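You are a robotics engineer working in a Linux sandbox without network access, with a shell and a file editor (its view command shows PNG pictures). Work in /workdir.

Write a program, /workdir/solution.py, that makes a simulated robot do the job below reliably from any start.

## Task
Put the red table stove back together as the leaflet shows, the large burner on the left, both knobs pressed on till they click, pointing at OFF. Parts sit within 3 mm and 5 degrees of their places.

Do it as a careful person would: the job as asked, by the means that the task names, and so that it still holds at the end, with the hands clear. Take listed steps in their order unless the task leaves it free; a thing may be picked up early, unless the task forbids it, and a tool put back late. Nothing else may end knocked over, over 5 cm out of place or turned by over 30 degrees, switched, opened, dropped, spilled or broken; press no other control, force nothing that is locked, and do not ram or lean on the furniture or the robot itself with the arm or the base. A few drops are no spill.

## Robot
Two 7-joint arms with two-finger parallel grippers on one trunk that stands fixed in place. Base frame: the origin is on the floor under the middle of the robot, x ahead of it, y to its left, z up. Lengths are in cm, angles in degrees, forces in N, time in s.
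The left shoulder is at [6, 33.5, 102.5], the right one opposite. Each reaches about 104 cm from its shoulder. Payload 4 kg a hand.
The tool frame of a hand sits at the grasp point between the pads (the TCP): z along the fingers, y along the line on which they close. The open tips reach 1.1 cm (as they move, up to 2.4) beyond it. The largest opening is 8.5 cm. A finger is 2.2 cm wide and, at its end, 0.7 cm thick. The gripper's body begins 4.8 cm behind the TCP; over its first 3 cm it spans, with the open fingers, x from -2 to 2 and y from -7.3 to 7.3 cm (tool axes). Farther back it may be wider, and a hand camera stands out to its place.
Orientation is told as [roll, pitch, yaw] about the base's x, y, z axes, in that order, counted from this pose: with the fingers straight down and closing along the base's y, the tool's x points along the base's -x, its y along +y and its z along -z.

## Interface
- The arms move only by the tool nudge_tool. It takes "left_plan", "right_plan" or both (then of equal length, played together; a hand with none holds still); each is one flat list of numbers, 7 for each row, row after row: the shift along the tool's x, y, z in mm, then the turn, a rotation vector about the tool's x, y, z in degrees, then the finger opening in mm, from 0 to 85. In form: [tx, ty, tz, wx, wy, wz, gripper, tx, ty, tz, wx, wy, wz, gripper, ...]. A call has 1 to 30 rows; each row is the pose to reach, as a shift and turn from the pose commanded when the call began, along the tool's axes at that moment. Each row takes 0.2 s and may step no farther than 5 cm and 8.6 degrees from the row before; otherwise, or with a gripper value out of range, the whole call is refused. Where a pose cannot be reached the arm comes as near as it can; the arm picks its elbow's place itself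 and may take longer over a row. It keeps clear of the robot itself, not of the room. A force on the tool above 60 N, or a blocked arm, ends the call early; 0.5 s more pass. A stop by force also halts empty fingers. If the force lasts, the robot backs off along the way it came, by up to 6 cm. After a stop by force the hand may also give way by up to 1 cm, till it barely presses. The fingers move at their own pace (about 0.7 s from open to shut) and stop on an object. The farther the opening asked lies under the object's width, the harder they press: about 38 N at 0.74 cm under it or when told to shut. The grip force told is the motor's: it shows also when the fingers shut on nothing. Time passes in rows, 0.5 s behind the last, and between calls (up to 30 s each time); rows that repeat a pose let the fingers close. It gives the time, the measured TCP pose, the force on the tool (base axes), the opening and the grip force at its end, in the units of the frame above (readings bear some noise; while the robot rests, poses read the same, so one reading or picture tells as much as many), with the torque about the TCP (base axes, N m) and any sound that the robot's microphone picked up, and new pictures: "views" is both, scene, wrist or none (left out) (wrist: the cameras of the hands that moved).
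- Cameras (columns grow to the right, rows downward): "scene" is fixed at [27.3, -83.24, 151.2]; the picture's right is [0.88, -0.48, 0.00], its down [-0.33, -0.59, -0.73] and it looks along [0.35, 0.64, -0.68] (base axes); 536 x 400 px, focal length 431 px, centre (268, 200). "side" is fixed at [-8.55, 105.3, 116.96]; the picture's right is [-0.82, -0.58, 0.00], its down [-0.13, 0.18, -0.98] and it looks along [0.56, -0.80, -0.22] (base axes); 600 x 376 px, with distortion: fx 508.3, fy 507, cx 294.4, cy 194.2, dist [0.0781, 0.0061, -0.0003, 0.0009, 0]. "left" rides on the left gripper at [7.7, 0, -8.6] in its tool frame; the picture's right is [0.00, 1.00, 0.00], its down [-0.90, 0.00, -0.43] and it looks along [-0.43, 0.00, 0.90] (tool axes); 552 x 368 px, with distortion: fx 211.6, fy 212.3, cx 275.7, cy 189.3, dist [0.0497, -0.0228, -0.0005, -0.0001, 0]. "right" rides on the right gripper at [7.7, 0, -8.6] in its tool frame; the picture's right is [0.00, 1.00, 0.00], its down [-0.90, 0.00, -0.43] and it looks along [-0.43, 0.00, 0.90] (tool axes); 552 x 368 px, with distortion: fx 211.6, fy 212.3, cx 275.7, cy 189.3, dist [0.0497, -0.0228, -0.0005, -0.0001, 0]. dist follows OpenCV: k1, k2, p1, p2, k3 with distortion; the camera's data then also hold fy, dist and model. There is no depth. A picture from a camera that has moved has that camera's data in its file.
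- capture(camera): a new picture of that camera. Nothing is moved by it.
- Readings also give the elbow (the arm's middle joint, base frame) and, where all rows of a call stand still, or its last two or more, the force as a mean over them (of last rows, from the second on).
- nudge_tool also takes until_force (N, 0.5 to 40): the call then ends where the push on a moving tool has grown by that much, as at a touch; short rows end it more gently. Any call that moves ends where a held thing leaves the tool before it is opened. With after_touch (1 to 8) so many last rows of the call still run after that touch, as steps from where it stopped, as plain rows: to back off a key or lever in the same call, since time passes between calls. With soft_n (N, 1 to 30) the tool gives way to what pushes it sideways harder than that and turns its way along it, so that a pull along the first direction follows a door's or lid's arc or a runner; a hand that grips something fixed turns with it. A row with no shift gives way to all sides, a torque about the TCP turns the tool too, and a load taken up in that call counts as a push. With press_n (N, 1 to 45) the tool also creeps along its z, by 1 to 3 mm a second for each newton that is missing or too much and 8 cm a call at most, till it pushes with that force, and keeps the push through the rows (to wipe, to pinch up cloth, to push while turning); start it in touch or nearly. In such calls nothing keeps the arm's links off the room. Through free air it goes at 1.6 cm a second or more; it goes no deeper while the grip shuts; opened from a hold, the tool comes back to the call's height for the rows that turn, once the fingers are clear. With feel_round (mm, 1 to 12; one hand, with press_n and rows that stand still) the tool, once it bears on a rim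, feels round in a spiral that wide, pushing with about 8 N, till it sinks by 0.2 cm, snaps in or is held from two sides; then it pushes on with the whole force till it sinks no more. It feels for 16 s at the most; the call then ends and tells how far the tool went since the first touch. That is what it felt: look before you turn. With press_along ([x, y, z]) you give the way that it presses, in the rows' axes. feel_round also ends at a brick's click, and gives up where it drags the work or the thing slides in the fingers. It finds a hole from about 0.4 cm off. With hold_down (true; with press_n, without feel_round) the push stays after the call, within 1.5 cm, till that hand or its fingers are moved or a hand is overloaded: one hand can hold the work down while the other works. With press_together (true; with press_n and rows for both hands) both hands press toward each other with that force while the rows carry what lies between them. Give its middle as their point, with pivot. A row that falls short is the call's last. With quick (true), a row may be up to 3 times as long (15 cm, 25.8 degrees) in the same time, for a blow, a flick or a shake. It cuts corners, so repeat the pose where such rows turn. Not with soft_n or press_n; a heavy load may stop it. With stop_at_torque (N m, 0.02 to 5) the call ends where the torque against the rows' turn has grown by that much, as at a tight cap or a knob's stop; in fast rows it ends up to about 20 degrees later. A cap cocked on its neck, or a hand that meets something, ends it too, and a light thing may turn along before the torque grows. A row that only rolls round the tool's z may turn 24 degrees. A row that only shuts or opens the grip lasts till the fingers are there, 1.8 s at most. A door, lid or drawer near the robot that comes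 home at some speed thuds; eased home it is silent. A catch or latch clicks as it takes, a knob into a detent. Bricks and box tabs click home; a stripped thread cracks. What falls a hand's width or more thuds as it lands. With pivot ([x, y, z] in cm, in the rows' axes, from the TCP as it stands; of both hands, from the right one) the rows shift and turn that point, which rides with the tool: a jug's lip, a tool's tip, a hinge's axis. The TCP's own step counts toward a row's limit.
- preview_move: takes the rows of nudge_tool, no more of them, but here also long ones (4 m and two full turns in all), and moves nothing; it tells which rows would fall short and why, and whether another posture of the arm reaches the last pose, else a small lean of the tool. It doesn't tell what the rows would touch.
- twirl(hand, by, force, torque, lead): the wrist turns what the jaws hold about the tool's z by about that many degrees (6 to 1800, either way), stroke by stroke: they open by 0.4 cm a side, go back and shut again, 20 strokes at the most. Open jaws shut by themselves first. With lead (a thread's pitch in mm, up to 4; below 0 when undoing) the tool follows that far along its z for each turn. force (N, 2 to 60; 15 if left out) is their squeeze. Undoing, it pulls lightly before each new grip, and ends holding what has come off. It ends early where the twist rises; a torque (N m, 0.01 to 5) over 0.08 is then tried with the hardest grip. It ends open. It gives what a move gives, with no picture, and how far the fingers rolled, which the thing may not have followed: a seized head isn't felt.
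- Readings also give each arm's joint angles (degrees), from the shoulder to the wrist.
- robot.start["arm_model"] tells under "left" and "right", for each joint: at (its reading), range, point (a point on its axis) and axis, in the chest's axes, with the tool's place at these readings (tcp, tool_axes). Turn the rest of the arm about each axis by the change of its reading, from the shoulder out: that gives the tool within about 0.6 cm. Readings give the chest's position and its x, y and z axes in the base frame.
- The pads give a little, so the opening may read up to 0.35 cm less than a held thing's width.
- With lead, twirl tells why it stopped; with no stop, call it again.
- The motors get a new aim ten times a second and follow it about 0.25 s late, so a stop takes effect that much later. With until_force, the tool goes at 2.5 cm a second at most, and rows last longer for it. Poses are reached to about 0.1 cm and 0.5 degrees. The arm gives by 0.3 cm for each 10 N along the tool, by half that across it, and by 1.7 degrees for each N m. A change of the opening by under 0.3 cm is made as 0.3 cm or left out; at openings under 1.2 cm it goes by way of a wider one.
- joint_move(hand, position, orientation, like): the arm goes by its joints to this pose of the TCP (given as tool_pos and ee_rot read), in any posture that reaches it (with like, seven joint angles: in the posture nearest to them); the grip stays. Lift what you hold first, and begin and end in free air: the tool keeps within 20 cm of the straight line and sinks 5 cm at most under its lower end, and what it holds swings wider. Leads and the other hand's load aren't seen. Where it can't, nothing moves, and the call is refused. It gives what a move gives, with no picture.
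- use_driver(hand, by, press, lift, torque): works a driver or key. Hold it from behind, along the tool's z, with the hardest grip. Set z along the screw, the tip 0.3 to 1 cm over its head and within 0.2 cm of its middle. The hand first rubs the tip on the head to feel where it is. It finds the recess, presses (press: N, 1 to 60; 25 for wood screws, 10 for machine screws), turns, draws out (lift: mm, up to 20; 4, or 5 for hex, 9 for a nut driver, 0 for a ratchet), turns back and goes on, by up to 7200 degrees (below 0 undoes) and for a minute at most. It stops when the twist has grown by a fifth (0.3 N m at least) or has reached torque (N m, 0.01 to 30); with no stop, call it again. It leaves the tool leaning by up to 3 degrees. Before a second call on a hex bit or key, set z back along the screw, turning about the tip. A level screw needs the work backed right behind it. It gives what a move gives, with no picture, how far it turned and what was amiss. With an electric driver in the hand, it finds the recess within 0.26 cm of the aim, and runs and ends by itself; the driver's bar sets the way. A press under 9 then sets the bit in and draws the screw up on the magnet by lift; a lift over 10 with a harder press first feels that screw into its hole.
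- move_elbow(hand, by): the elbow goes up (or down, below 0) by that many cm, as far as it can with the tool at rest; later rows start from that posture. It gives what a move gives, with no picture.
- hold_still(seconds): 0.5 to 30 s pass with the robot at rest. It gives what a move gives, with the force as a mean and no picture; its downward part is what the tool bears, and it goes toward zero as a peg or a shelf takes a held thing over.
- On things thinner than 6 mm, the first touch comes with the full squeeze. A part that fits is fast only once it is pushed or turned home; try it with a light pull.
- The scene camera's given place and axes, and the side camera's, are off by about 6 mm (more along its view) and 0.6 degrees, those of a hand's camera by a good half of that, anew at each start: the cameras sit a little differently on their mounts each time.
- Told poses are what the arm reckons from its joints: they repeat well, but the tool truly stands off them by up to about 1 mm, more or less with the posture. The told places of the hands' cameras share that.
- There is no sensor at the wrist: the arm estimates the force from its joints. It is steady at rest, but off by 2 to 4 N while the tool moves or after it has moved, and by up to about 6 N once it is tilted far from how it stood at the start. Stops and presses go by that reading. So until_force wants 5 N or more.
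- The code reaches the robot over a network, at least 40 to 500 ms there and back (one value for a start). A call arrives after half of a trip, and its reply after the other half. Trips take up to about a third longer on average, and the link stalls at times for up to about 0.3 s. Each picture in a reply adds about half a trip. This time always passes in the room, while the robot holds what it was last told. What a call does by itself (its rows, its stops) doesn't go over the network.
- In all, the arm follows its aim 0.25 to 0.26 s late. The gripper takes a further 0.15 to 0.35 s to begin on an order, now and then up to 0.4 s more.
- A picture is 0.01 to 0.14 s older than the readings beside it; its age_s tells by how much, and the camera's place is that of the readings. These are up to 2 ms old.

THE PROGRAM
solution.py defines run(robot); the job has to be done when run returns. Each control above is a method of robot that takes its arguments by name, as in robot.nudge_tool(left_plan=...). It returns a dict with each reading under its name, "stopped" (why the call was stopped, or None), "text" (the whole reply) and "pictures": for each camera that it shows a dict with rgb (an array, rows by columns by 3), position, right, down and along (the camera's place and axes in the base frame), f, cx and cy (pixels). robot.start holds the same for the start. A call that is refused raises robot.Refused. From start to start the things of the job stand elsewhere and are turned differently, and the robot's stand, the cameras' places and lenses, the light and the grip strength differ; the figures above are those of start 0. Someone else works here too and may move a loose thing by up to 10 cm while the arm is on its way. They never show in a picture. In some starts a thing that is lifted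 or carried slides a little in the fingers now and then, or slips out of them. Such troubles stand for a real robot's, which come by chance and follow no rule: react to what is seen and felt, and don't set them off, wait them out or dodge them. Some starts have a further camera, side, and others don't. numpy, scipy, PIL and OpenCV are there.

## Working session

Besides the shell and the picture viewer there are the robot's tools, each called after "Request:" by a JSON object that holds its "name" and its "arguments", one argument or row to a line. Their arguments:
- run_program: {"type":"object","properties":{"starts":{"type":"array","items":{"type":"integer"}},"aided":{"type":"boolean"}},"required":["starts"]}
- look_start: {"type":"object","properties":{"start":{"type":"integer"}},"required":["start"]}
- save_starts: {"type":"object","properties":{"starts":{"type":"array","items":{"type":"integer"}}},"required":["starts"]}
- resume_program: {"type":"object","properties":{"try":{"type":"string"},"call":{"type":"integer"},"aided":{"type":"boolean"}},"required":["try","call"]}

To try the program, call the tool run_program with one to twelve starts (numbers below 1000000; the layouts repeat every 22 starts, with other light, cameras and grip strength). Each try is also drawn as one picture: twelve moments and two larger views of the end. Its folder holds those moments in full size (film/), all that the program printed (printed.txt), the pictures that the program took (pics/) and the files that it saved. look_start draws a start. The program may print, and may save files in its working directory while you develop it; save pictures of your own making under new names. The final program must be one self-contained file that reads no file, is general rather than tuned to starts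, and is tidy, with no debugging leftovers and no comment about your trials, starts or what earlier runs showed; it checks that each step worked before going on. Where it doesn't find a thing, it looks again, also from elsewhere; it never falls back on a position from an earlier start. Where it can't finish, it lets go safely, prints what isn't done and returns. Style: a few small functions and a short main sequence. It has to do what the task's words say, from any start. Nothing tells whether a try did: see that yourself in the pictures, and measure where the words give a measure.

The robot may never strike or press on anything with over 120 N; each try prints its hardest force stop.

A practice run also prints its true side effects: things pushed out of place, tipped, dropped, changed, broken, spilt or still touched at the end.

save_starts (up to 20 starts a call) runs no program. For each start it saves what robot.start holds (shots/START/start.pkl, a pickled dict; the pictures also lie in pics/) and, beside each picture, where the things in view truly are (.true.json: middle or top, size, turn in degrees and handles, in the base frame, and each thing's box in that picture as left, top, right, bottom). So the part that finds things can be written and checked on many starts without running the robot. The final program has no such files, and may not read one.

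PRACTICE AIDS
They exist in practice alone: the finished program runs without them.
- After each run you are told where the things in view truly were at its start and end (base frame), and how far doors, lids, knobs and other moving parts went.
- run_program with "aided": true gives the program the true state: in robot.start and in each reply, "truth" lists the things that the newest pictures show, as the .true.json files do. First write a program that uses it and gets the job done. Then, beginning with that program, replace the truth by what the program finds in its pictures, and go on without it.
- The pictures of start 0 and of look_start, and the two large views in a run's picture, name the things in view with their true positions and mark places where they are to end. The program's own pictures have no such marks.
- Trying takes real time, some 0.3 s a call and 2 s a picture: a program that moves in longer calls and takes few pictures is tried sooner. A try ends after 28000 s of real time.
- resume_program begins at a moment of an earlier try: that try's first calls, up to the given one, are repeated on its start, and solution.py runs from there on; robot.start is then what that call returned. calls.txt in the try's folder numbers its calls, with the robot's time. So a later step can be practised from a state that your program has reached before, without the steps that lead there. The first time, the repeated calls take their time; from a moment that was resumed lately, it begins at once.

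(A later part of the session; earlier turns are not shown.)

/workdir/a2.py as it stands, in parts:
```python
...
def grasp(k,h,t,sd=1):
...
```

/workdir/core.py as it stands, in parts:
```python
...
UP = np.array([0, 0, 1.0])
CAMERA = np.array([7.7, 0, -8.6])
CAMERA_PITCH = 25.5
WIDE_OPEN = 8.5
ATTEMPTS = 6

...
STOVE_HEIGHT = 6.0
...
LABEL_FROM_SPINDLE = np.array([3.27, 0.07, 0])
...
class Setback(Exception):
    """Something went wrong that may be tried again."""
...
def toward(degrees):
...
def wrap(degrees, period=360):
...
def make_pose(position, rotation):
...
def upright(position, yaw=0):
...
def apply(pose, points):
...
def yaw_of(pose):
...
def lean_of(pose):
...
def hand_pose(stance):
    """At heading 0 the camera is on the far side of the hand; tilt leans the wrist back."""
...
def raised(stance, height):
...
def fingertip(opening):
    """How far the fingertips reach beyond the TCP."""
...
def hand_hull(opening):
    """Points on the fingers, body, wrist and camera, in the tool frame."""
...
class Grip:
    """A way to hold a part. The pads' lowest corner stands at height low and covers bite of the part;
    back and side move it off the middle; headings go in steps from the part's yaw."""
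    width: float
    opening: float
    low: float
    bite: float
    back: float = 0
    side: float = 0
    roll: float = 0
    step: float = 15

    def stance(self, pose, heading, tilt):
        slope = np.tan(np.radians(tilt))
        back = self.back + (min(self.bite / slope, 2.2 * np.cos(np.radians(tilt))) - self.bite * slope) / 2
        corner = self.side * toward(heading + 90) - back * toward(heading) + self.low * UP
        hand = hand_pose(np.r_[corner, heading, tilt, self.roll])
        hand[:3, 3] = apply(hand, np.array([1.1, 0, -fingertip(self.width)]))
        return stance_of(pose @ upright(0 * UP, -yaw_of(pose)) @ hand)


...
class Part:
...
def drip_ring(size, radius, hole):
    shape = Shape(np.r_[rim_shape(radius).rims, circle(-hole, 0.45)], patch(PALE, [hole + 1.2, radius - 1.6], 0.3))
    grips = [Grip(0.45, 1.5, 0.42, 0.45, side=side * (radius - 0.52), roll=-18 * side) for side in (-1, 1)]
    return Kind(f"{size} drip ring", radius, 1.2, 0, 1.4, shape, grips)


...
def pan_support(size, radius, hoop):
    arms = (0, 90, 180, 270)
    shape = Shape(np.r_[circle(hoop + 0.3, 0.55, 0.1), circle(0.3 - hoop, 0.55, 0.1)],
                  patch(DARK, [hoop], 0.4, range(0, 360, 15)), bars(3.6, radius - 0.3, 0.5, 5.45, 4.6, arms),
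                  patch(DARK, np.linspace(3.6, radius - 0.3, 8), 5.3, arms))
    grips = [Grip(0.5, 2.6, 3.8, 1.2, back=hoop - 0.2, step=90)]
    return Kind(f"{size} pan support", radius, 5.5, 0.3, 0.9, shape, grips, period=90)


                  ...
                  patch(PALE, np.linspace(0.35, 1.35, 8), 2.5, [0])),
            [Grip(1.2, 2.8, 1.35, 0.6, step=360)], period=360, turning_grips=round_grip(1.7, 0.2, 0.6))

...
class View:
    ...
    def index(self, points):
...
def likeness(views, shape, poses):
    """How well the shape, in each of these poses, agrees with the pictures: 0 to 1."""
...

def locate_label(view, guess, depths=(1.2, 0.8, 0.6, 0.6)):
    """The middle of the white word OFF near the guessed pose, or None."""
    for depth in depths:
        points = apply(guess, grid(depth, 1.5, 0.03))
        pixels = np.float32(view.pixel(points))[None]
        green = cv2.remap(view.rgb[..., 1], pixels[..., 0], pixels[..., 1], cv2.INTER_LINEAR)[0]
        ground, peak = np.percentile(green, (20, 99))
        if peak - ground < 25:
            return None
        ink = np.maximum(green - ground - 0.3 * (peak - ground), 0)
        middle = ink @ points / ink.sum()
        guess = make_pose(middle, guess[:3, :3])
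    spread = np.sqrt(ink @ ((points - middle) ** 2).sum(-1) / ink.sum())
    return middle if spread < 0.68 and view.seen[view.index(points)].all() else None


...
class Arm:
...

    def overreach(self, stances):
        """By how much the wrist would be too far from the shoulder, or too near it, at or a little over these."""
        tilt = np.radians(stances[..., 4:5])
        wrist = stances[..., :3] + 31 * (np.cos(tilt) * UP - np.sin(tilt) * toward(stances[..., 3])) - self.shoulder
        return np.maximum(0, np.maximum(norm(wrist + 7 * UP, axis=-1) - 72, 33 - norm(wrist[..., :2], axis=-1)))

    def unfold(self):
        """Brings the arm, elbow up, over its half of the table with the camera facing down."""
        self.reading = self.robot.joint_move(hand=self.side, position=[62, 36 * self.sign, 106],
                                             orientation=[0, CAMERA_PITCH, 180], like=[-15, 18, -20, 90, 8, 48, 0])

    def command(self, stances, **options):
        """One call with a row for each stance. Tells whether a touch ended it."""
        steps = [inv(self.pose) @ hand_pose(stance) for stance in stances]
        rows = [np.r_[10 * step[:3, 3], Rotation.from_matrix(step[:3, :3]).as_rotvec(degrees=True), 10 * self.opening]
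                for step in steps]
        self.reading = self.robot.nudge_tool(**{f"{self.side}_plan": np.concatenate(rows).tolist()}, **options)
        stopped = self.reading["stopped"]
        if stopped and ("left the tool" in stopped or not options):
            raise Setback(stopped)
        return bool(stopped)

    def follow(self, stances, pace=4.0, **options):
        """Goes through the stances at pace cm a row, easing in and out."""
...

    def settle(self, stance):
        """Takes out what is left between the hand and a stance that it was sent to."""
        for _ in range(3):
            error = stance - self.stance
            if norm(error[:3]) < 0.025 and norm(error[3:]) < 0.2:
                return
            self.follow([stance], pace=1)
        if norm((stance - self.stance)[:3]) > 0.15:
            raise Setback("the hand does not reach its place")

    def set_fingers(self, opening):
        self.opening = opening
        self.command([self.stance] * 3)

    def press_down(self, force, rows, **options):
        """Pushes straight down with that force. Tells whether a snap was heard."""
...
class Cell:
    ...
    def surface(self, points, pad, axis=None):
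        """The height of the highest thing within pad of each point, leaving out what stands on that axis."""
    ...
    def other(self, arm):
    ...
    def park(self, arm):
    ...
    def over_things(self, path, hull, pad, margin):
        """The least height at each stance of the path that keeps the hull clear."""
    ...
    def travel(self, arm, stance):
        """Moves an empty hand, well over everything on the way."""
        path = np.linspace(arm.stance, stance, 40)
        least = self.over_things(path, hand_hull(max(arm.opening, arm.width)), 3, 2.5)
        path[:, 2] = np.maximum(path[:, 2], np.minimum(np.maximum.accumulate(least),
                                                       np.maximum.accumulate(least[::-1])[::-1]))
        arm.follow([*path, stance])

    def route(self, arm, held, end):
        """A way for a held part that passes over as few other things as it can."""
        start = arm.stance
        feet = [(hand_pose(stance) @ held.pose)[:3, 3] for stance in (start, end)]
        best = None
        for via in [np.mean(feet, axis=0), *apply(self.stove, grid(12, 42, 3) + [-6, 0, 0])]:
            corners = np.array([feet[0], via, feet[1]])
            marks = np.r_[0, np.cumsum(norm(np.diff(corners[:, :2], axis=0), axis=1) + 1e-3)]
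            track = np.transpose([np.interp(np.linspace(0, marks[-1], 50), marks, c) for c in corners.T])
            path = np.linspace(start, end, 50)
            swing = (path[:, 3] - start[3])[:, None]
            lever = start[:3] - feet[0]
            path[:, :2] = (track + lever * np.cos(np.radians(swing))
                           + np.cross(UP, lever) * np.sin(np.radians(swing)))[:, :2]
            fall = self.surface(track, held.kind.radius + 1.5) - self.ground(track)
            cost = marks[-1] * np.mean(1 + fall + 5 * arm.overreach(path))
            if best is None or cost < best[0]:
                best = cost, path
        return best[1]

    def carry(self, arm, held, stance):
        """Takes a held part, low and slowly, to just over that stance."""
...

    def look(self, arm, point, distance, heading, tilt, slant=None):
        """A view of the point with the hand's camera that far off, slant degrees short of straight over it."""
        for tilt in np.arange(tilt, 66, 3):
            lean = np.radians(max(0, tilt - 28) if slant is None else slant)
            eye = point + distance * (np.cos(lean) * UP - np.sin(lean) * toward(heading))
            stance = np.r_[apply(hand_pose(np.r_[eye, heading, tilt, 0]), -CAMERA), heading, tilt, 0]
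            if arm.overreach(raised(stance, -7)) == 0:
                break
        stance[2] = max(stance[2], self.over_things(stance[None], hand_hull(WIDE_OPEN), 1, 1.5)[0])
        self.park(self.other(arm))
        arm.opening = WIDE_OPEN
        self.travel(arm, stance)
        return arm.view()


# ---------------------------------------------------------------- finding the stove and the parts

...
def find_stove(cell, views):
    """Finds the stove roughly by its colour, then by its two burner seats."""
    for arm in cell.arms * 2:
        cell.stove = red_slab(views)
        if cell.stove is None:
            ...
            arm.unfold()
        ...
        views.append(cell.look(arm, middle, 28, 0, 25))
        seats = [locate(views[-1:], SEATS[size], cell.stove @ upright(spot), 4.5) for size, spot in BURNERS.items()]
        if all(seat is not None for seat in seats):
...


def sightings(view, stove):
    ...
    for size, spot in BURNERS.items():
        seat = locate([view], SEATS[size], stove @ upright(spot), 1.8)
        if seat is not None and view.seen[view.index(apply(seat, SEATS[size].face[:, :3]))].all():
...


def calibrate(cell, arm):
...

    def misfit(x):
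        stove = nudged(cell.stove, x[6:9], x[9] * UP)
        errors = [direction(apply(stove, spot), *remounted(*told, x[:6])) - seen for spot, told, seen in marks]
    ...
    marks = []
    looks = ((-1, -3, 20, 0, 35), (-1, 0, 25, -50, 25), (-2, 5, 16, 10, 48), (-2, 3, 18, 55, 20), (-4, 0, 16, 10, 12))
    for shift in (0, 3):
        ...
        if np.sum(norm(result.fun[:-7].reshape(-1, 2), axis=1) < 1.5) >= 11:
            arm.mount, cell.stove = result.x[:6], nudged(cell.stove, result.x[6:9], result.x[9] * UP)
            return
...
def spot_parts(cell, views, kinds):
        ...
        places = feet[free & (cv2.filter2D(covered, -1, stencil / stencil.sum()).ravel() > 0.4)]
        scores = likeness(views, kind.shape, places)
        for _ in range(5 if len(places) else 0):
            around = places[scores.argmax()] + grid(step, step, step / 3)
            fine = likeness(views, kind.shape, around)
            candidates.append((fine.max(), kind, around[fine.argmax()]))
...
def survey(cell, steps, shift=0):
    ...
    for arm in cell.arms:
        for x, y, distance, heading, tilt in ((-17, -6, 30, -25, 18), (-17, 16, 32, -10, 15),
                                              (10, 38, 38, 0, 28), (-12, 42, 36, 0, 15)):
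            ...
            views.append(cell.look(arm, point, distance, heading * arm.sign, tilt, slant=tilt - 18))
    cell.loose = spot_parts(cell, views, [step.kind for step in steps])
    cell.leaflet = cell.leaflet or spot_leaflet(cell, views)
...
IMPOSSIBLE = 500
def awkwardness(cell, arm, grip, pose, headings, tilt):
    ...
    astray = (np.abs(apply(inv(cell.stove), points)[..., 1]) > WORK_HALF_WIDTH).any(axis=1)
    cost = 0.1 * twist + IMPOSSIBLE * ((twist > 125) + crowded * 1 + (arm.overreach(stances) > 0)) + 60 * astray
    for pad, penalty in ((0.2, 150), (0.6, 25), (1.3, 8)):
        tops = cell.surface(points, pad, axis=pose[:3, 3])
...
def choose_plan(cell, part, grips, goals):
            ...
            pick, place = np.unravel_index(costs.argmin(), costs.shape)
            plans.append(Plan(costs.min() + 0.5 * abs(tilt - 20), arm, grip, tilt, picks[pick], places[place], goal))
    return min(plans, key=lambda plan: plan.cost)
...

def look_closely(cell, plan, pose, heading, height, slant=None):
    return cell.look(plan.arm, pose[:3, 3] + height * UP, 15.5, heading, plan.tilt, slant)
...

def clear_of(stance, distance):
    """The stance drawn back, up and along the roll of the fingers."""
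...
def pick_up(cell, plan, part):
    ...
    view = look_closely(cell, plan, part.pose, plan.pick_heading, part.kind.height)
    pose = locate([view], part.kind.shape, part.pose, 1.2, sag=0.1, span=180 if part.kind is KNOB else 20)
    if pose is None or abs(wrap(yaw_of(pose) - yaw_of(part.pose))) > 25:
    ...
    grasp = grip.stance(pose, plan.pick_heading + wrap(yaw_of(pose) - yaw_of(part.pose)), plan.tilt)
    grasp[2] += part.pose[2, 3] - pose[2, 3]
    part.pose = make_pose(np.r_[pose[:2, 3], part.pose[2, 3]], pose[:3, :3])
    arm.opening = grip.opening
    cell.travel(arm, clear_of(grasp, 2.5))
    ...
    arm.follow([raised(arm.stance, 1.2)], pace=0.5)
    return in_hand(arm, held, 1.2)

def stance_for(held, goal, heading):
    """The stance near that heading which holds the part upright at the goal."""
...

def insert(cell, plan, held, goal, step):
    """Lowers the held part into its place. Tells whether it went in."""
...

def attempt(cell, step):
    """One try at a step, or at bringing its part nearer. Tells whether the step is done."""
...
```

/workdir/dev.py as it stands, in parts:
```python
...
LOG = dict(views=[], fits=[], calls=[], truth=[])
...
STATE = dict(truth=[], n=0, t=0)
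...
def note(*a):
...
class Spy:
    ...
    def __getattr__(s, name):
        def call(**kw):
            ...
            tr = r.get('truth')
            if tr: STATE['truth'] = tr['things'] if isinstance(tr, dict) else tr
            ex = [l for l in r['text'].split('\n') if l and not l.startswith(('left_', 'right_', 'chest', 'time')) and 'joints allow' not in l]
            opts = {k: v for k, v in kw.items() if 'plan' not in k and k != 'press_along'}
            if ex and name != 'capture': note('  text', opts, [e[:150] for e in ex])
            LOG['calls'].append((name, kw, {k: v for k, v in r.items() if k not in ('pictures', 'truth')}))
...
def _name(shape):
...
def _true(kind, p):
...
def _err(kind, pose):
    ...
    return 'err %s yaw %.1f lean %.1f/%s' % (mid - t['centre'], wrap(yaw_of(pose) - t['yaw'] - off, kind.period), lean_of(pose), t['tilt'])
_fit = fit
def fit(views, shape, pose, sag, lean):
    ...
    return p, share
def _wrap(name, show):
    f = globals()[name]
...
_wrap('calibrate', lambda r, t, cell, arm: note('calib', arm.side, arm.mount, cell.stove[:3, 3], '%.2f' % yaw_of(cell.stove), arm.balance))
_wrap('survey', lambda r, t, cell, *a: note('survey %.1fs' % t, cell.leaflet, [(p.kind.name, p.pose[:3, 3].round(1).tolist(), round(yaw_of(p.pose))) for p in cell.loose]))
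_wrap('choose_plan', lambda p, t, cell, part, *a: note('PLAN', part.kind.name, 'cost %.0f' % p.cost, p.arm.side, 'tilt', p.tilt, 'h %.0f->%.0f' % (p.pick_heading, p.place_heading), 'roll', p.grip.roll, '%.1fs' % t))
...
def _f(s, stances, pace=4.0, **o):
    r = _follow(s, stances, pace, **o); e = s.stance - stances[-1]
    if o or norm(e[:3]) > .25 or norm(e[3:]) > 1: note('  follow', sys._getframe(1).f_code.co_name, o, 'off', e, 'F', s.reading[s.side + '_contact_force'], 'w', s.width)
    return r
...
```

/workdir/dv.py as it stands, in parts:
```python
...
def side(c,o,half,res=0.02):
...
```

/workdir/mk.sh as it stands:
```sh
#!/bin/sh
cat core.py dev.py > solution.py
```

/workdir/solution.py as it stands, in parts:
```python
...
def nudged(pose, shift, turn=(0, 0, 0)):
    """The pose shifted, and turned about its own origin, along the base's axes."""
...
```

View /workdir/tmp/a.png

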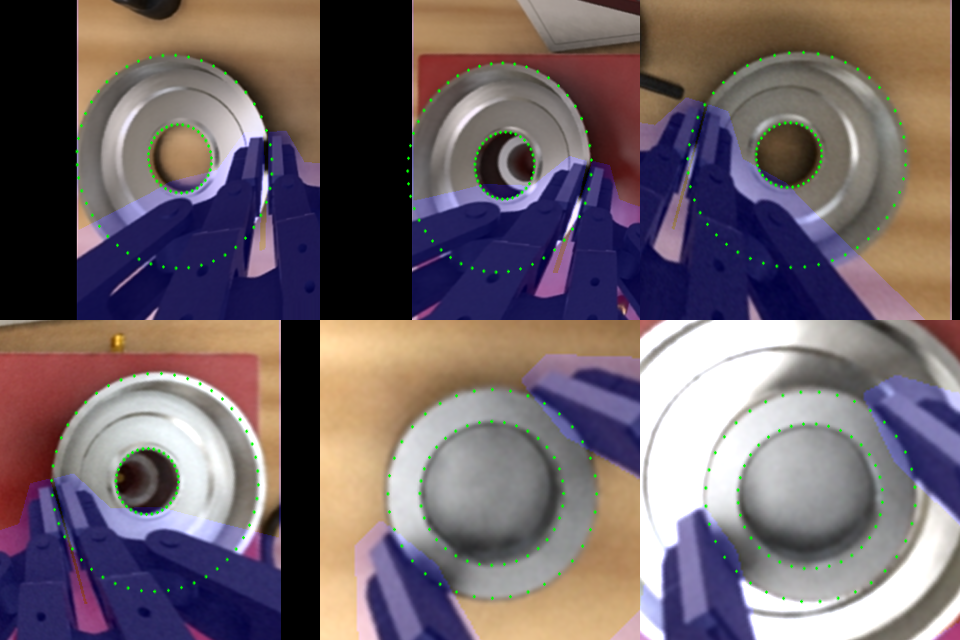

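```bash
cd /workdir && python3 - <<'E'
s=open('core.py').read()
def sub(a,b,new):
    global s
    i=s.index(a); j=s.index(b,i); s=s[:i]+new+s[j:]
def rep(a,b):
    global s
    assert s.count(a)==1,(a,s.count(a)); s=s.replace(a,b)
rep('WIDE_OPEN = 8.5\n','UPPER_ARM, FOREARM, HAND = 42.1, 31.4, 31.0\nWIDE_OPEN = 8.5\n')
rep('''    back and side move it off the middle; headings go in steps from the part's yaw."""''',
    '''    back and side move it off the middle; headings go in steps from the part's yaw. Play is how far the
    part may shift and turn in the fingers: along and about the heading, the closing line and the vertical."""''')
rep('''    step: float = 15
''','''    step: float = 15
    play: tuple = (0.15, 0.15, 0.15, 1, 3, 0)
''')
rep('''roll=-18 * side) for side in (-1, 1)]''','''roll=-18 * side,
                  play=(0.1, 0.05, 0.15, 7, 3, 5)) for side in (-1, 1)]''')
rep('back=hoop - 0.2, step=90)','back=hoop - 0.2, step=90, play=(0.15, 0.1, 0.15, 2, 6, 2))')
rep('''[Grip(1.2, 2.8, 1.35, 0.6, step=360)], period=360, turning''','''[Grip(1.2, 2.8, 1.35, 0.6, step=360, play=(0.15, 0.1, 0.15, 1, 3, 1))],
            period=360, turning''')
sub('    def overreach','    def unfold','''    def strain(self, stances):
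        """By how much these stances would overstretch the arm, or bend its wrist too much or the wrong way."""
        tilt = np.radians(stances[..., 4:5])
        fingers = np.sin(tilt) * toward(stances[..., 3]) - np.cos(tilt) * UP
        wrist = stances[..., :3] - HAND * fingers - self.shoulder
        reach, out = norm(wrist, axis=-1), norm(wrist[..., :2], axis=-1)
        cosine = (FOREARM ** 2 + reach ** 2 - UPPER_ARM ** 2) / (2 * FOREARM * reach)
        forearm = np.arctan2(out, -wrist[..., 2]) - np.arccos(np.clip(cosine, -1, 1))
        bend = np.degrees(forearm - np.arctan2((fingers * wrist)[..., :2].sum(-1) / out, -fingers[..., 2]))
        return np.max([0 * out, reach - 71, 33 - out, (8 - bend) / 3, (bend - 100) / 3], axis=0)

    def raise_elbow(self):
        """Brings the elbow back up where it has drifted to one side."""
        elbow = self.reading[f"{self.side}_elbow"] - self.shoulder
        wrist = apply(self.pose, -HAND * UP) - self.shoulder
        if abs(np.cross(wrist, elbow)[2]) > 11 * norm(wrist[:2]):
            self.reading = self.robot.move_elbow(hand=self.side, by=20)

''')
rep('''        return bool(stopped)
''','''        if "out of reach" in self.reading["text"]:
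            raise Setback("the hand does not get there")
        return bool(stopped)
''')
sub('    def settle','    def set_fingers','''    def settle(self, stance):
        """Goes to a nearby stance, and takes out what error is left."""
        for _ in range(3):
            error = stance - self.stance
            if norm(error[:2]) > 0.06 or abs(error[2]) > 0.15 or norm(error[3:]) > 0.8:
                self.follow([stance], pace=1)

''')
rep('5 * arm.overreach(path)','5 * arm.strain(path)')
sub('    def look(self','# ---------------------------------------------------------------- finding','''    def look(self, arm, point, distance, heading, tilt):
        """A view of the point from that far above, with the hand tilted about as asked."""
        def stance_at(tilt):
            slant = np.radians(max(0, tilt - 28))
            eye = point + distance * (np.cos(slant) * UP - np.sin(slant) * toward(heading))
            return np.r_[apply(hand_pose(np.r_[eye, heading, tilt, 0]), -CAMERA), heading, tilt, 0]

        stance = min((stance_at(other) for other in (tilt, *range(4, 66, 2))),
                     key=lambda stance: abs(stance[4] - tilt) + 100 * arm.strain(raised(stance, 1)))
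        stance[2] = max(stance[2], self.over_things(stance[None], hand_hull(WIDE_OPEN), 1, 1.5)[0])
        self.park(self.other(arm))
        arm.opening = WIDE_OPEN
        self.travel(arm, stance)
        return arm.view()


''')
rep('''        arm.follow([*path, stance])
''','''        arm.follow([*path, stance])
        arm.raise_elbow()
''')
rep('cell.stove @ upright(spot), 4.5)','cell.stove @ upright(spot), lying(2))')
rep('stove @ upright(spot), 1.8)','stove @ upright(spot), lying(0.9))')
rep('''def locate_label(''','''def lying(spread):
    """The spread of a thing that lies flat on a known surface."""
    return spread, spread, 0, 0, 0, 8


def locate_label(''')
rep('stove = nudged(cell.stove, x[6:9], x[9] * UP)','stove = cell.stove @ upright(x[6:9], x[9])')
rep('nudged(cell.stove, result.x[6:9], result.x[9] * UP)','cell.stove @ upright(result.x[6:9], result.x[9])')
rep('looks = ((-1, -3, 20, 0, 35), (-1, 0, 25, -50, 25), (-2, 5, 16, 10, 48), (-2, 3, 18, 55, 20), (-4, 0, 16, 10, 12))',
    'looks = ((-1, -3, 20, 0, 35), (-1, 0, 25, -50, 25), (-4, 5, 15, 10, 36), (-2, 3, 18, 55, 20), (-4, 0, 16, 10, 12))')
rep('likeness(views, kind.shape, places)','likeness(views, kind.shape, upright(places))')
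rep('likeness(views, kind.shape, around)','likeness(views, kind.shape, upright(around))')
sub('        for x, y, distance, heading, tilt in ((-17, -6','    cell.loose = spot_parts','''        for x, y, height, heading, tilt in ((-17, -6, 30, -25, 18), (-17, 16, 32, -10, 15),
                                            (3, 38, 37, 0, 28), (-11, 42, 36, 0, 15)):
            point = apply(cell.stove, np.array([x + shift / 2, (y - shift) * arm.sign, -STOVE_HEIGHT]))
            views.append(cell.look(arm, point, height, heading * arm.sign, tilt))
''')
rep('''    cost = 0.1 * twist + IMPOSSIBLE * ((twist > 125) + crowded * 1 + (arm.overreach(stances) > 0)) + 60 * astray
''','''    strain = np.maximum(arm.strain(stances), arm.strain(raised(stances, 7)))
    cost = 0.1 * twist + IMPOSSIBLE * ((twist > 125) | crowded | (strain > 0)) + 60 * astray
''')
rep('0.5 * abs(tilt - 20)','0.5 * abs(tilt - 15)')
sub('def look_closely','def clear_of','''def look_closely(cell, plan, pose, heading, height, aside=0):
    point = pose[:3, 3] + height * UP + aside * toward(heading + 90)
    return cell.look(plan.arm, point, 15.5, heading, plan.tilt)


def aim_at(cell, plan, step):
    """The pose that the step's part is to have, measured from where the hand will put it."""
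    for aside in (0, 3, -3):
        if step.landmark is None:
            view = look_closely(cell, plan, plan.goal, plan.place_heading, 0, aside)
            label = locate_label(view, cell.stove @ upright(step.spot + LABEL_FROM_SPINDLE), (0.65, 0.6, 0.6))
            axis = None if label is None else label - cell.stove[:3, :3] @ LABEL_FROM_SPINDLE
        else:
            guess = cell.stove @ upright(step.spot + step.landmark_level * UP)
            view = look_closely(cell, plan, guess, plan.place_heading, step.landmark.face[0, 2], aside)
            found = locate([view], step.landmark, guess, lying(0.3))
            axis = None if found is None else found[:3, 3]
        if axis is not None:
            return make_pose(np.r_[axis[:2], plan.goal[2, 3]], plan.goal[:3, :3])
    raise Setback("its place is not as it should be")


def in_hand(plan, held):
    """The held part, with its pose in the hand measured anew."""
    arm = plan.arm
    if arm.width < 0.15:
        raise Setback("it is no longer in the hand")
    pinch = upright(apply(arm.pose, np.array([0.4, 0, fingertip(arm.width) - 0.4])), arm.stance[3])
    pose = locate([arm.view()], held.kind.shape, arm.pose @ held.pose, plan.grip.play, pinch, span=0)
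    return held if pose is None else Part(held.kind, inv(arm.pose) @ pose)


''')
rep("part.pose, 1.2, sag=0.1, span=180","part.pose, lying(0.5), span=180")
rep("    grasp[2] += part.pose[2, 3] - pose[2, 3]\n    part.pose = make_pose(np.r_[pose[:2, 3], part.pose[2, 3]], pose[:3, :3])\n","    part.pose = pose\n")
rep("return in_hand(arm, held, 1.2)","return in_hand(plan, held)")
sub('def insert(','def attempt(','''def sits(kind, pose, goal):
    """Whether a part in that pose is in its place."""
    error = inv(goal) @ pose
    return norm(error[:2, 3]) < 0.3 and abs(error[2, 3]) < 0.3 and lean_of(error) < 5


def line_up(plan, held, goal):
    """Holds the part level, just over its place."""
    for _ in range(3):
        stance = raised(stance_for(held, goal, plan.place_heading), held.kind.depth + 0.35)
        plan.arm.settle(stance)
        held, before = in_hand(plan, held), held
        if norm((held.pose - before.pose)[:3, 3]) < 0.1:
            break
    return held


def insert(cell, plan, held, goal, step):
    """Lowers the held part into its place. Tells whether it went in."""
    arm, kind = plan.arm, step.kind
    cell.carry(arm, held, stance_for(held, goal, plan.place_heading))
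    clear = arm.stance[2]
    for _ in range(3):
        held = line_up(plan, in_hand(plan, held), goal)
        stance = stance_for(held, goal, plan.place_heading)
        arm.settle(raised(stance, kind.depth + 0.35))
        arm.follow([raised(stance, -0.1)], pace=0.25, until_force=7)
        if arm.stance[2] - stance[2] > 0.45 * kind.depth:
            arm.press_down(10, 5, feel_round=4)
        held = in_hand(plan, held)
        if sits(kind, arm.pose @ held.pose, goal):
            return not step.snaps or any(arm.press_down(force, 15) for force in (32, 42))
        arm.follow([np.r_[arm.stance[:2], clear, arm.stance[3:]]], pace=0.5)
    return False


def is_home(cell, plan, step, goal):
    """Whether two views show the step's part sitting in its place."""
    inward = -8 * np.sign(step.spot[1])
    views = [look_closely(cell, plan, goal, plan.place_heading, step.kind.height, aside) for aside in (0, inward)]
    pose = locate(views, step.kind.shape, goal, (0.2, 0.2, 0.3, 4, 4, 5))
    return (pose is not None and sits(step.kind, pose, goal)
            and abs(wrap(yaw_of(pose) - yaw_of(goal), step.kind.period)) < 4.5)


''')
open('core.py','w').write(s)

s=open('dev.py').read()
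sub('_fit = fit','def _wrap','''_fit, _locate, _last = fit, locate, []
def fit(*a):
    r = _fit(*a); _last.append(r); return r
def locate(views, shape, guess, spread, pivot=None, span=20):
    del _last[:]; r = _locate(views, shape, guess, spread, pivot, span)
    p, share = max(_last, key=lambda x: x[1]); name, kind = _name(shape); who = sys._getframe(1).f_code.co_name
    sc = likeness(views, shape, p[None])[0]
    LOG['fits'].append(dict(views=[v.id for v in views], name=name, shape=(shape.rims, shape.face, shape.spokes, shape.marks), pose=p, share=share, spread=spread, pivot=pivot, span=span, who=who, score=sc, guess=guess, ok=r is not None))
    if who not in ('sightings',):
        note('  fit', who, name, 'v%d' % views[0].id, 'sc %.2f sh %.2f' % (sc, share), 'mv', (p - guess)[:3, 3], _err(kind, p) if kind else '', '' if r is not None else 'NONE')
    return r
''')
rep("if o or norm(e[:3]) > .25 or norm(e[3:]) > 1:","if (o and r) or norm(e[:3]) > .4 or norm(e[3:]) > 1.5:")
rep("            if ex and name != 'capture':","            if name == 'move_elbow': ex = ['ELBOW']\n            if ex and name != 'capture':")
rep("[e[:150] for e in ex]","[e[:95] for e in ex]")
rep("[(p.kind.name, p.pose[:3, 3].round(1).tolist(), round(yaw_of(p.pose))) for p in cell.loose]","len(cell.loose), [(p.kind.name, p.pose[:3, 3].round(1).tolist(), _err(p.kind, p.pose)) for p in cell.loose if _true(p.kind, p.pose[:3, 3]) is None or norm(apply(p.pose, UP * p.kind.height / 2) - _true(p.kind, p.pose[:3, 3])['centre']) > .4]")
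rep("            if tr: STATE['truth'] = tr['things'] if isinstance(tr, dict) else tr\n","""            if tr:
                tr = tr['things'] if isinstance(tr, dict) else tr; names = {t['name'] for t in tr}
                STATE['truth'] = tr + [t for t in STATE['truth'] if t['name'] not in names or ('knob' in t['name'] and sum(u['name'] == t['name'] for u in tr) < 2 and min(norm(np.array(u['centre']) - t['centre']) for u in tr if u['name'] == t['name']) > 5)]
                STATE['truth'] = STATE['truth'][:22]
""")
open('dev.py','w').write(s)
E
./mk.sh; timeout 500 python3 p1.py
```

```text
2 14 17s l15:3 r15:1 l20:7 r15:3 l20:4 r15:1 r20:4 r15:1 l35:15 r15:8 l15:4 r15:4 (l20:21)r15:6 (r15:16)r15:3
3 14 12s l15:4 r15:2 l20:4 r15:1 l20:5 r15:1 l20:3 r15:1 l25:9 r15:6 l15:9 r15:1 l15:12 r15:7
5 14 12s l15:1 r15:1 l15:1 r15:1 l15:2 r15:2 l20:4 r15:1 l15:5 r15:6 l15:10 r15:1 l15:4 r20:8
6 14 12s l15:1 r15:1 l15:2 r15:5 l15:1 r15:1 l20:4 r15:1 l15:6 r15:5 l15:9 r15:1 l15:5 r15:3
7 14 14s l15:1 r15:2 l15:1 r15:1 r25:6 r15:1 l20:6 r15:1 l15:6 r20:10 l25:14 r15:2 l15:71 (r15:20)r15:2
8 14 14s l30:11 r15:1 r25:6 r15:1 r25:10 r15:1 r25:10 r20:4 l25:12 r20:10 l25:12 r15:1 l25:9 (r15:12)r15:2
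9 14 12s l20:6 r15:1 r15:2 r15:1 r15:1 r15:2 r20:4 r15:6 l15:7 r15:8 l20:6 r15:1 l15:5 r15:9
11 14 13s l15:1 r15:1 l25:8 r15:1 l15:1 r15:1 l15:0 r15:1 l15:7 r40:20 l15:3 r15:2 l15:4 r15:12
12 14 12s l20:5 r15:3 r30:9 r20:3 l25:8 r20:4 l25:6 r20:3 l20:9 r15:7 l15:3 r15:1 l15:4 r15:36
14 14 17s l15:2 r15:1 l15:1 r15:0 l15:2 r15:3 l20:4 r15:2 l25:11 r15:5 l15:3 r15:4 (l15:17)l15:6 (r15:14)r15:2
15 14 12s l15:2 r15:1 l15:1 r15:0 l15:1 r15:2 l20:4 r15:2 l15:4 r20:8 l15:7 r15:7 l15:9 r15:76
16 14 12s l15:1 r15:2 l15:1 r15:1 l15:1 r15:2 l15:0 r20:5 l15:4 r15:4 l25:12 r15:8 l15:9 r15:70
17 14 14s l15:2 r15:1 l15:1 r15:1 l15:1 r15:1 l20:4 r15:1 l25:11 r15:7 l25:12 r15:4 l15:12 (r15:23)r15:3
18 14 17s l20:6 r15:2 r15:1 r15:1 r15:1 r15:1 r20:5 r15:1 l15:6 r15:8 l15:7 r30:10 (l15:8)r15:6 (r50:39)r15:2
19 14 18s l15:3 r15:5 l20:4 r15:1 l20:5 r15:2 l20:3 r15:1 l15:4 r15:5 l15:4 r15:4 (l15:18)l15:5 (r15:21)r15:3
20 14 14s l15:1 r15:1 l15:1 r15:0 l15:3 r15:1 l20:4 r15:1 l15:5 r15:6 l15:9 r15:1 (l15:20)l15:5 r15:8
21 14 18s l15:2 r15:1 l15:1 r15:1 l15:2 r15:1 l20:4 r15:1 l15:7 r15:7 l15:3 r30:9 (l15:16)l15:4 (r15:15)r15:2
```

Request:
{"name": "run_program", "arguments": {
  "starts": [5],
  "aided": true
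}}

```text
start 5: the program ran to its end; ended at 728 s after 376 calls; force stops 0; side effects: none; picture: runs/015_start5/film.png
truly, at the start (base frame, cm): large drip ring middle [63.1, 36.0, 74.6], turned -176.0 degrees; large burner cup middle [55.7, 19.3, 75.4], turned 53.0 degrees; large burner crown middle [56.2, -19.6, 74.8], turned 123.0 degrees; large burner cap middle [54.1, -0.3, 74.6], turned -93.0 degrees; large pan support middle [85.4, 36.7, 76.7], turned -154.0 degrees; stove knob bezel middle [69.4, 20.7, 74.4], turned -82.0 degrees; small drip ring middle [61.5, -53.1, 74.6], turned 111.0 degrees; small burner cup middle [53.5, -29.4, 75.4], turned 61.0 degrees; small burner crown middle [58.6, 7.1, 74.8], turned -90.0 degrees; small burner cap middle [55.0, -10.2, 74.6], turned 33.0 degrees; small pan support middle [74.8, -35.9, 76.7], turned -63.0 degrees; stove knob bezel middle [57.9, -37.8, 74.4], turned -140.0 degrees; black stove knob middle [74.0, 38.1, 75.2], turned -97.0 degrees; black stove knob middle [84.5, -47.0, 75.2], turned -73.0 degrees; red table stove middle [74.0, -5.0, 77.9], turned -90.0 degrees
truly, at the end (base frame, cm): large drip ring middle [76.8, 5.6, 80.6], turned 160.0 degrees; large burner cup middle [76.8, 5.6, 81.6], turned 53.0 degrees; large burner crown middle [76.8, 5.6, 83.1], turned 123.0 degrees; large burner cap middle [76.8, 5.6, 84.0], turned -92.0 degrees; large pan support middle [85.4, 36.7, 76.7], turned -154.0 degrees; stove knob bezel middle [69.4, 20.7, 74.4], turned -82.0 degrees; small drip ring middle [76.8, -15.5, 80.6], turned 139.0 degrees; small burner cup middle [76.8, -15.4, 81.6], turned 76.0 degrees; small burner crown middle [76.8, -15.4, 83.1], turned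 -90.0 degrees; small burner cap middle [76.8, -15.3, 84.0], turned 19.0 degrees; small pan support middle [74.8, -35.9, 76.7], turned -63.0 degrees; stove knob bezel middle [57.9, -37.8, 74.4], turned -140.0 degrees; black stove knob middle [74.0, 38.1, 75.2], turned -97.0 degrees; black stove knob middle [84.5, -47.0, 75.2], turned -73.0 degrees
[248] small burner cap: it does not sit right; looking again
[273] small burner cap: its place is not as it should be; looking again
[297] small burner cap: its place is not as it should be; looking again
[315] small burner cap: it was not found; looking again
[339] small burner cap: its place is not as it should be; looking again
[357] small burner cap: it was not found; looking again
[375] Stopping: the small burner cap could not be put on
[376] Not done: small burner cap, large pan support, small pan support, left bezel, right bezel, left knob, right knob
```

```bash
cd /workdir; awk -F'[][ ]' '$2<=250' runs/015_start5/log.txt | sed 's/burner //; s/drip //; s/yaw -\?0.0 //' | cut -c1-200
```

```text
[7 25s]   fit find_stove large seat v4 sc 0.82 sh 0.97 mv [0.23 0.29 0.  ]  
[7 25s]   fit find_stove small seat v4 sc 0.69 sh 0.89 mv [0.25 0.29 0.  ]  
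[17 43s] calib left [ 0.47  0.52  0.06 -0.15  0.21  0.07] [73.95 -5.06 80.01] 0.08 [1.01 0.95 1.01]
[28 67s] calib right [ 0.08  0.1  -0.56 -0.06  0.24 -0.01] [73.9  -4.99 80.01] 0.16 [1.32 1.34 1.44]
[46 101s] survey 5.3s (np.float64(15.5), np.float64(-23.0), np.float64(13.0)) 14 []
[46 101s] PLAN large ring cost 2 left tilt 15 h 0->-30 roll 18 2.5s
[49 113s]   fit aim_at large seat v23 sc 0.69 sh 0.99 mv [ 0.12 -0.04  0.  ]  
[49 113s]   aim [ 0.12 -0.04  0.  ]
[51 117s]   fit pick_up large ring v24 sc 0.82 sh 1.00 mv [ 0.02 -0.05  0.  ] err [ 0.   -0.07  0.01] lean 0.0/0 
[56 126s]   fit in_hand large ring v25 sc 0.28 sh 0.78 mv [-0.33 -0.19 -0.66] err [ 0.04 -0.07 -0.14] lean 5.2/5 
[58 132s]   fit in_hand large ring v26 sc 0.00 sh 0.44 mv [-0.24  0.   -0.37] err [-0.01 -0.06 -0.07] lean 3.5/5 NONE
[60 134s]   fit in_hand large ring v27 sc 0.00 sh 0.16 mv [-0.17  0.07  0.03] err [-0.02 -0.06  0.38] lean 0.4/5 NONE
[62 138s]   fit in_hand large ring v28 sc 0.00 sh 0.24 mv [-0.17  0.05 -0.08] err [ 0.08 -0.07 -1.59] lean 0.5/14 NONE
[68 148s]   fit is_home large ring v29 sc 0.67 sh 0.78 mv [-0.06  0.08  0.04] err [-0.07 -0.05  0.05] lean 0.3/0 
[68 148s] PLAN small ring cost 1 right tilt 15 h -15->15 roll -18 4.0s
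[71 160s]   fit aim_at small seat v31 sc 0.84 sh 1.00 mv [ 0.06 -0.02  0.  ]  
[71 160s]   aim [ 0.06 -0.02  0.  ]
[73 164s]   fit pick_up small ring v32 sc 0.71 sh 0.99 mv [-0.02 -0.15  0.  ] err [-0.08  0.02  0.01] lean 0.0/0 
[78 172s]   fit in_hand small ring v33 sc 0.49 sh 0.80 mv [-0.06  0.15 -0.44] err [-0.    0.01 -0.09] lean 4.2/4 
[81 182s]   fit in_hand small ring v34 sc 0.32 sh 0.89 mv [-0.    0.01 -0.01] err [-0.04  0.05 -0.1 ] lean 0.5/2 
[85 187s]   fit in_hand small ring v35 sc 0.28 sh 0.91 mv [-0.01  0.01 -0.03] err [-0.08  0.02 -0.03] lean 0.3/2 
[90 195s]   fit in_hand small ring v36 sc 0.19 sh 0.74 mv [-0.09  0.09 -0.37] err [-0.11  0.14 -0.59] lean 5.0/2 
[92 199s]   fit in_hand small ring v37 sc 0.29 sh 0.95 mv [ 0.09 -0.09  0.43] err [ 0.01  0.09 -0.02] lean 0.4/1 
[94 201s]   fit in_hand small ring v38 sc 0.21 sh 0.94 mv [-0.   -0.01  0.04] err [-0.04  0.05 -0.  ] lean 0.6/2 
[96 204s]   fit in_hand small ring v39 sc 0.00 sh 0.36 mv [ 0.   -0.02  0.1 ] err [-0.07  0.05  0.01] lean 1.1/2 NONE
[102 213s]   fit is_home small ring v40 sc 0.70 sh 0.87 mv [ 0.01 -0.02  0.09] err [-0.   -0.02  0.1 ] lean 0.2/0 
[102 213s] PLAN large cup cost 1 left tilt 15 h -15->-15 roll 0 1.0s
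[105 222s]   fit aim_at large seat v42 sc 0.74 sh 0.99 mv [ 0.1  -0.05  0.  ]  
[105 222s]   aim [ 0.1  -0.05  0.  ]
[107 226s]   fit pick_up large cup v43 sc 0.78 sh 1.00 mv [-0.03  0.02  0.  ] err [-0.   -0.03  0.01] lean 0.0/0 
[112 234s]   fit in_hand large cup v44 sc 0.59 sh 0.91 mv [ 0.01 -0.04 -0.04] err [-0.06 -0.04 -0.07] lean 0.3/0 
[114 240s]   fit in_hand large cup v45 sc 0.50 sh 0.80 mv [-0.01  0.01  0.04] err [-0.06 -0.09  0.03] lean 0.4/0 
[118 245s]   fit in_hand large cup v46 sc 0.58 sh 0.92 mv [-0.06  0.01 -0.02] err [-0.1  -0.04 -0.02] lean 0.2/1 
[120 249s]   fit in_hand large cup v47 sc 0.55 sh 0.92 mv [ 0.   -0.02 -0.01] err [-0.08 -0.    0.02] lean 0.3/0 
[126 257s]   fit is_home large cup v48 sc 0.60 sh 0.82 mv [-0.01  0.07 -0.04] err [-0.11  0.02 -0.04] lean 1.3/0 
[126 257s] PLAN small cup cost 1 right tilt 15 h 0->15 roll 0 1.1s
[129 266s]   fit aim_at small seat v50 sc 0.82 sh 1.00 mv [ 0.05 -0.04  0.  ]  
[129 266s]   aim [ 0.05 -0.04  0.  ]
[131 269s]   fit pick_up small cup v51 sc 0.84 sh 0.99 mv [-0.01 -0.08  0.  ] err [-0.04 -0.03  0.01] lean 0.0/0 
[137 280s]   fit in_hand small cup v52 sc 0.58 sh 0.86 mv [ 0.01 -0.07 -0.04] err [-0.06 -0.01 -0.  ] lean 0.2/0 
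[139 286s]   fit in_hand small cup v53 sc 0.48 sh 0.81 mv [-0.03  0.01  0.01] err [-0.02 -0.03  0.01] lean 0.3/0 
[141 288s]   fit in_hand small cup v54 sc 0.46 sh 0.71 mv [ 0.02 -0.01  0.02] err [ 0.   -0.04  0.01] lean 0.3/0 
[143 291s]   fit in_hand small cup v55 sc 0.54 sh 0.87 mv [-0.    0.03  0.01] err [-0.03 -0.05  0.02] lean 0.4/0 
[149 300s]   fit is_home small cup v56 sc 0.64 sh 0.85 mv [-0.02  0.13 -0.05] err [-0.04 -0.03 -0.04] lean 1.2/0 
[149 300s] PLAN large crown cost 2 left tilt 15 h -30->-30 roll 0 1.0s
[152 309s]   fit aim_at large cup v58 sc 0.51 sh 0.76 mv [0.12 0.01 0.  ] err [-0.11  0.02  0.01] lean 0.0/0 
[152 309s]   aim [0.12 0.01 0.  ]
[154 312s]   fit pick_up large crown v59 sc 0.67 sh 0.92 mv [ 0.02 -0.04  0.  ] err [-0.04  0.02  0.06] lean 0.0/0 
[161 325s]   fit in_hand large crown v60 sc 0.56 sh 0.86 mv [ 0.02 -0.1  -0.02] err [-0.07 -0.04 -0.04] lean 0.5/0 
[163 332s]   fit in_hand large crown v61 sc 0.45 sh 0.75 mv [0.01 0.   0.05] err [ 0.03 -0.04  0.  ] lean 0.6/1 
[165 334s]   fit in_hand large crown v62 sc 0.42 sh 0.83 mv [-0.02 -0.02  0.01] err [ 0.   -0.08  0.03] lean 0.4/0 
[167 337s]   fit in_hand large crown v63 sc 0.44 sh 0.84 mv [-0.    0.02  0.01] err [-0.06 -0.07  0.  ] lean 0.5/0 
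[173 346s]   fit is_home large crown v64 sc 0.40 sh 0.68 mv [0.04 0.01 0.04] err [ 0.03 -0.06  0.1 ] lean 0.1/0 
[173 346s] PLAN small crown cost 2 right tilt 15 h 15->15 roll 0 1.0s
[176 354s]   fit aim_at small cup v66 sc 0.66 sh 0.82 mv [0.04 0.06 0.  ] err [-0.03 -0.03  0.01] lean 0.0/0 
[176 354s]   aim [0.04 0.06 0.  ]
[178 358s]   fit pick_up small crown v67 sc 0.80 sh 1.00 mv [0.   0.05 0.  ] err [-0.03  0.02  0.06] lean 0.0/0 
[184 369s]   fit in_hand small crown v68 sc 0.65 sh 0.98 mv [ 0.05  0.01 -0.02] err [-0.04  0.   -0.  ] lean 0.1/0 
[186 376s]   fit in_hand small crown v69 sc 0.53 sh 0.91 mv [-0.08  0.01  0.03] err [-0.03 -0.04 -0.02] lean 0.4/1 
[190 381s]   fit in_hand small crown v70 sc 0.54 sh 0.92 mv [ 0.01 -0.04  0.01] err [-0.08 -0.04  0.04] lean 0.9/0 
[193 385s]   fit in_hand small crown v71 sc 0.52 sh 0.87 mv [ 0.02  0.01 -0.01] err [-0.08  0.02  0.01] lean 0.1/1 
[199 394s]   fit is_home small crown v72 sc 0.52 sh 0.73 mv [-0.03  0.09  0.11] err [-0.06  0.06  0.17] lean 0.6/0 
[199 394s] PLAN large cap cost 4 left tilt 20 h -30->-30 roll 0 1.0s
[202 403s]   fit aim_at large crown v74 sc 0.34 sh 0.46 mv [0.16 0.04 0.  ] err [ 0.03 -0.04  0.06] lean 0.0/0 NONE
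[204 405s]   fit aim_at large crown v75 sc 0.38 sh 0.57 mv [0.18 0.09 0.  ] err [0.05 0.01 0.06] lean 0.0/0 NONE
[206 407s]   fit aim_at large crown v76 sc 0.53 sh 0.82 mv [0.15 0.06 0.  ] err [ 0.02 -0.02  0.06] lean 0.0/0 
[206 407s]   aim [0.15 0.06 0.  ]
[208 410s]   fit pick_up large cap v77 sc 0.80 sh 1.00 mv [-0.01 -0.05  0.  ] err [-0.02  0.    0.01] lean 0.0/0 
[214 421s]   fit in_hand large cap v78 sc 0.66 sh 0.97 mv [-0.03 -0.03 -0.06] err [-0.03 -0.06 -0.04] lean 0.6/0 
[216 426s]   fit in_hand large cap v79 sc 0.67 sh 0.92 mv [-0.01 -0.04  0.06] err [-0.   -0.07 -0.02] lean 0.8/1 
[218 429s]   fit in_hand large cap v80 sc 0.68 sh 0.95 mv [ 0.04  0.01 -0.02] err [-0.05 -0.11 -0.01] lean 0.3/1 
[220 432s]   fit in_hand large cap v81 sc 0.47 sh 0.78 mv [ 0.08 -0.08  0.1 ] err [ 0.11 -0.12  0.07] lean 1.5/0 
[226 441s]   fit is_home large cap v82 sc 0.61 sh 0.82 mv [-0.06 -0.05  0.08] err [-0.02 -0.08  0.09] lean 1.3/0 
[226 441s] PLAN small cap cost 1 right tilt 15 h 30->15 roll 0 1.0s
[229 450s]   fit aim_at small crown v84 sc 0.56 sh 0.69 mv [-0.01  0.13  0.  ] err [-0.08  0.04  0.06] lean 0.0/0 
[229 450s]   aim [-0.01  0.13  0.  ]
[231 453s]   fit pick_up small cap v85 sc 0.74 sh 1.00 mv [ 0.01 -0.05  0.  ] err [-0.08  0.01  0.01] lean 0.0/0 
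[236 462s]   fit in_hand small cap v86 sc 0.70 sh 0.94 mv [ 0.01  0.05 -0.05] err [ 0.01 -0.02  0.  ] lean 0.2/0 
[238 468s]   fit in_hand small cap v87 sc 0.61 sh 0.97 mv [-0.04 -0.04  0.03] err [-0.02  0.02 -0.04] lean 0.9/1 
[240 470s]   fit in_hand small cap v88 sc 0.61 sh 0.95 mv [ 0.04  0.04 -0.03] err [ 0.01 -0.06  0.01] lean 0.3/0 
[242 473s]   fit in_hand small cap v89 sc 0.62 sh 0.94 mv [-0.01 -0.08 -0.02] err [-0.05 -0.05 -0.05] lean 0.5/1 
[248 482s]   fit is_home small cap v90 sc 0.57 sh 0.73 mv [ 0.05 -0.04  0.45] err [-0.04 -0.06  0.46] lean 4.3/0 
[248 482s] >>> small cap: it does not sit right; looking again
```

```bash
cd /workdir && python3 rv.py 015_start5 tmp/a.png 26 28 36 39 64 65 74 75 82 83 90 91
```

```text
(no output)
```

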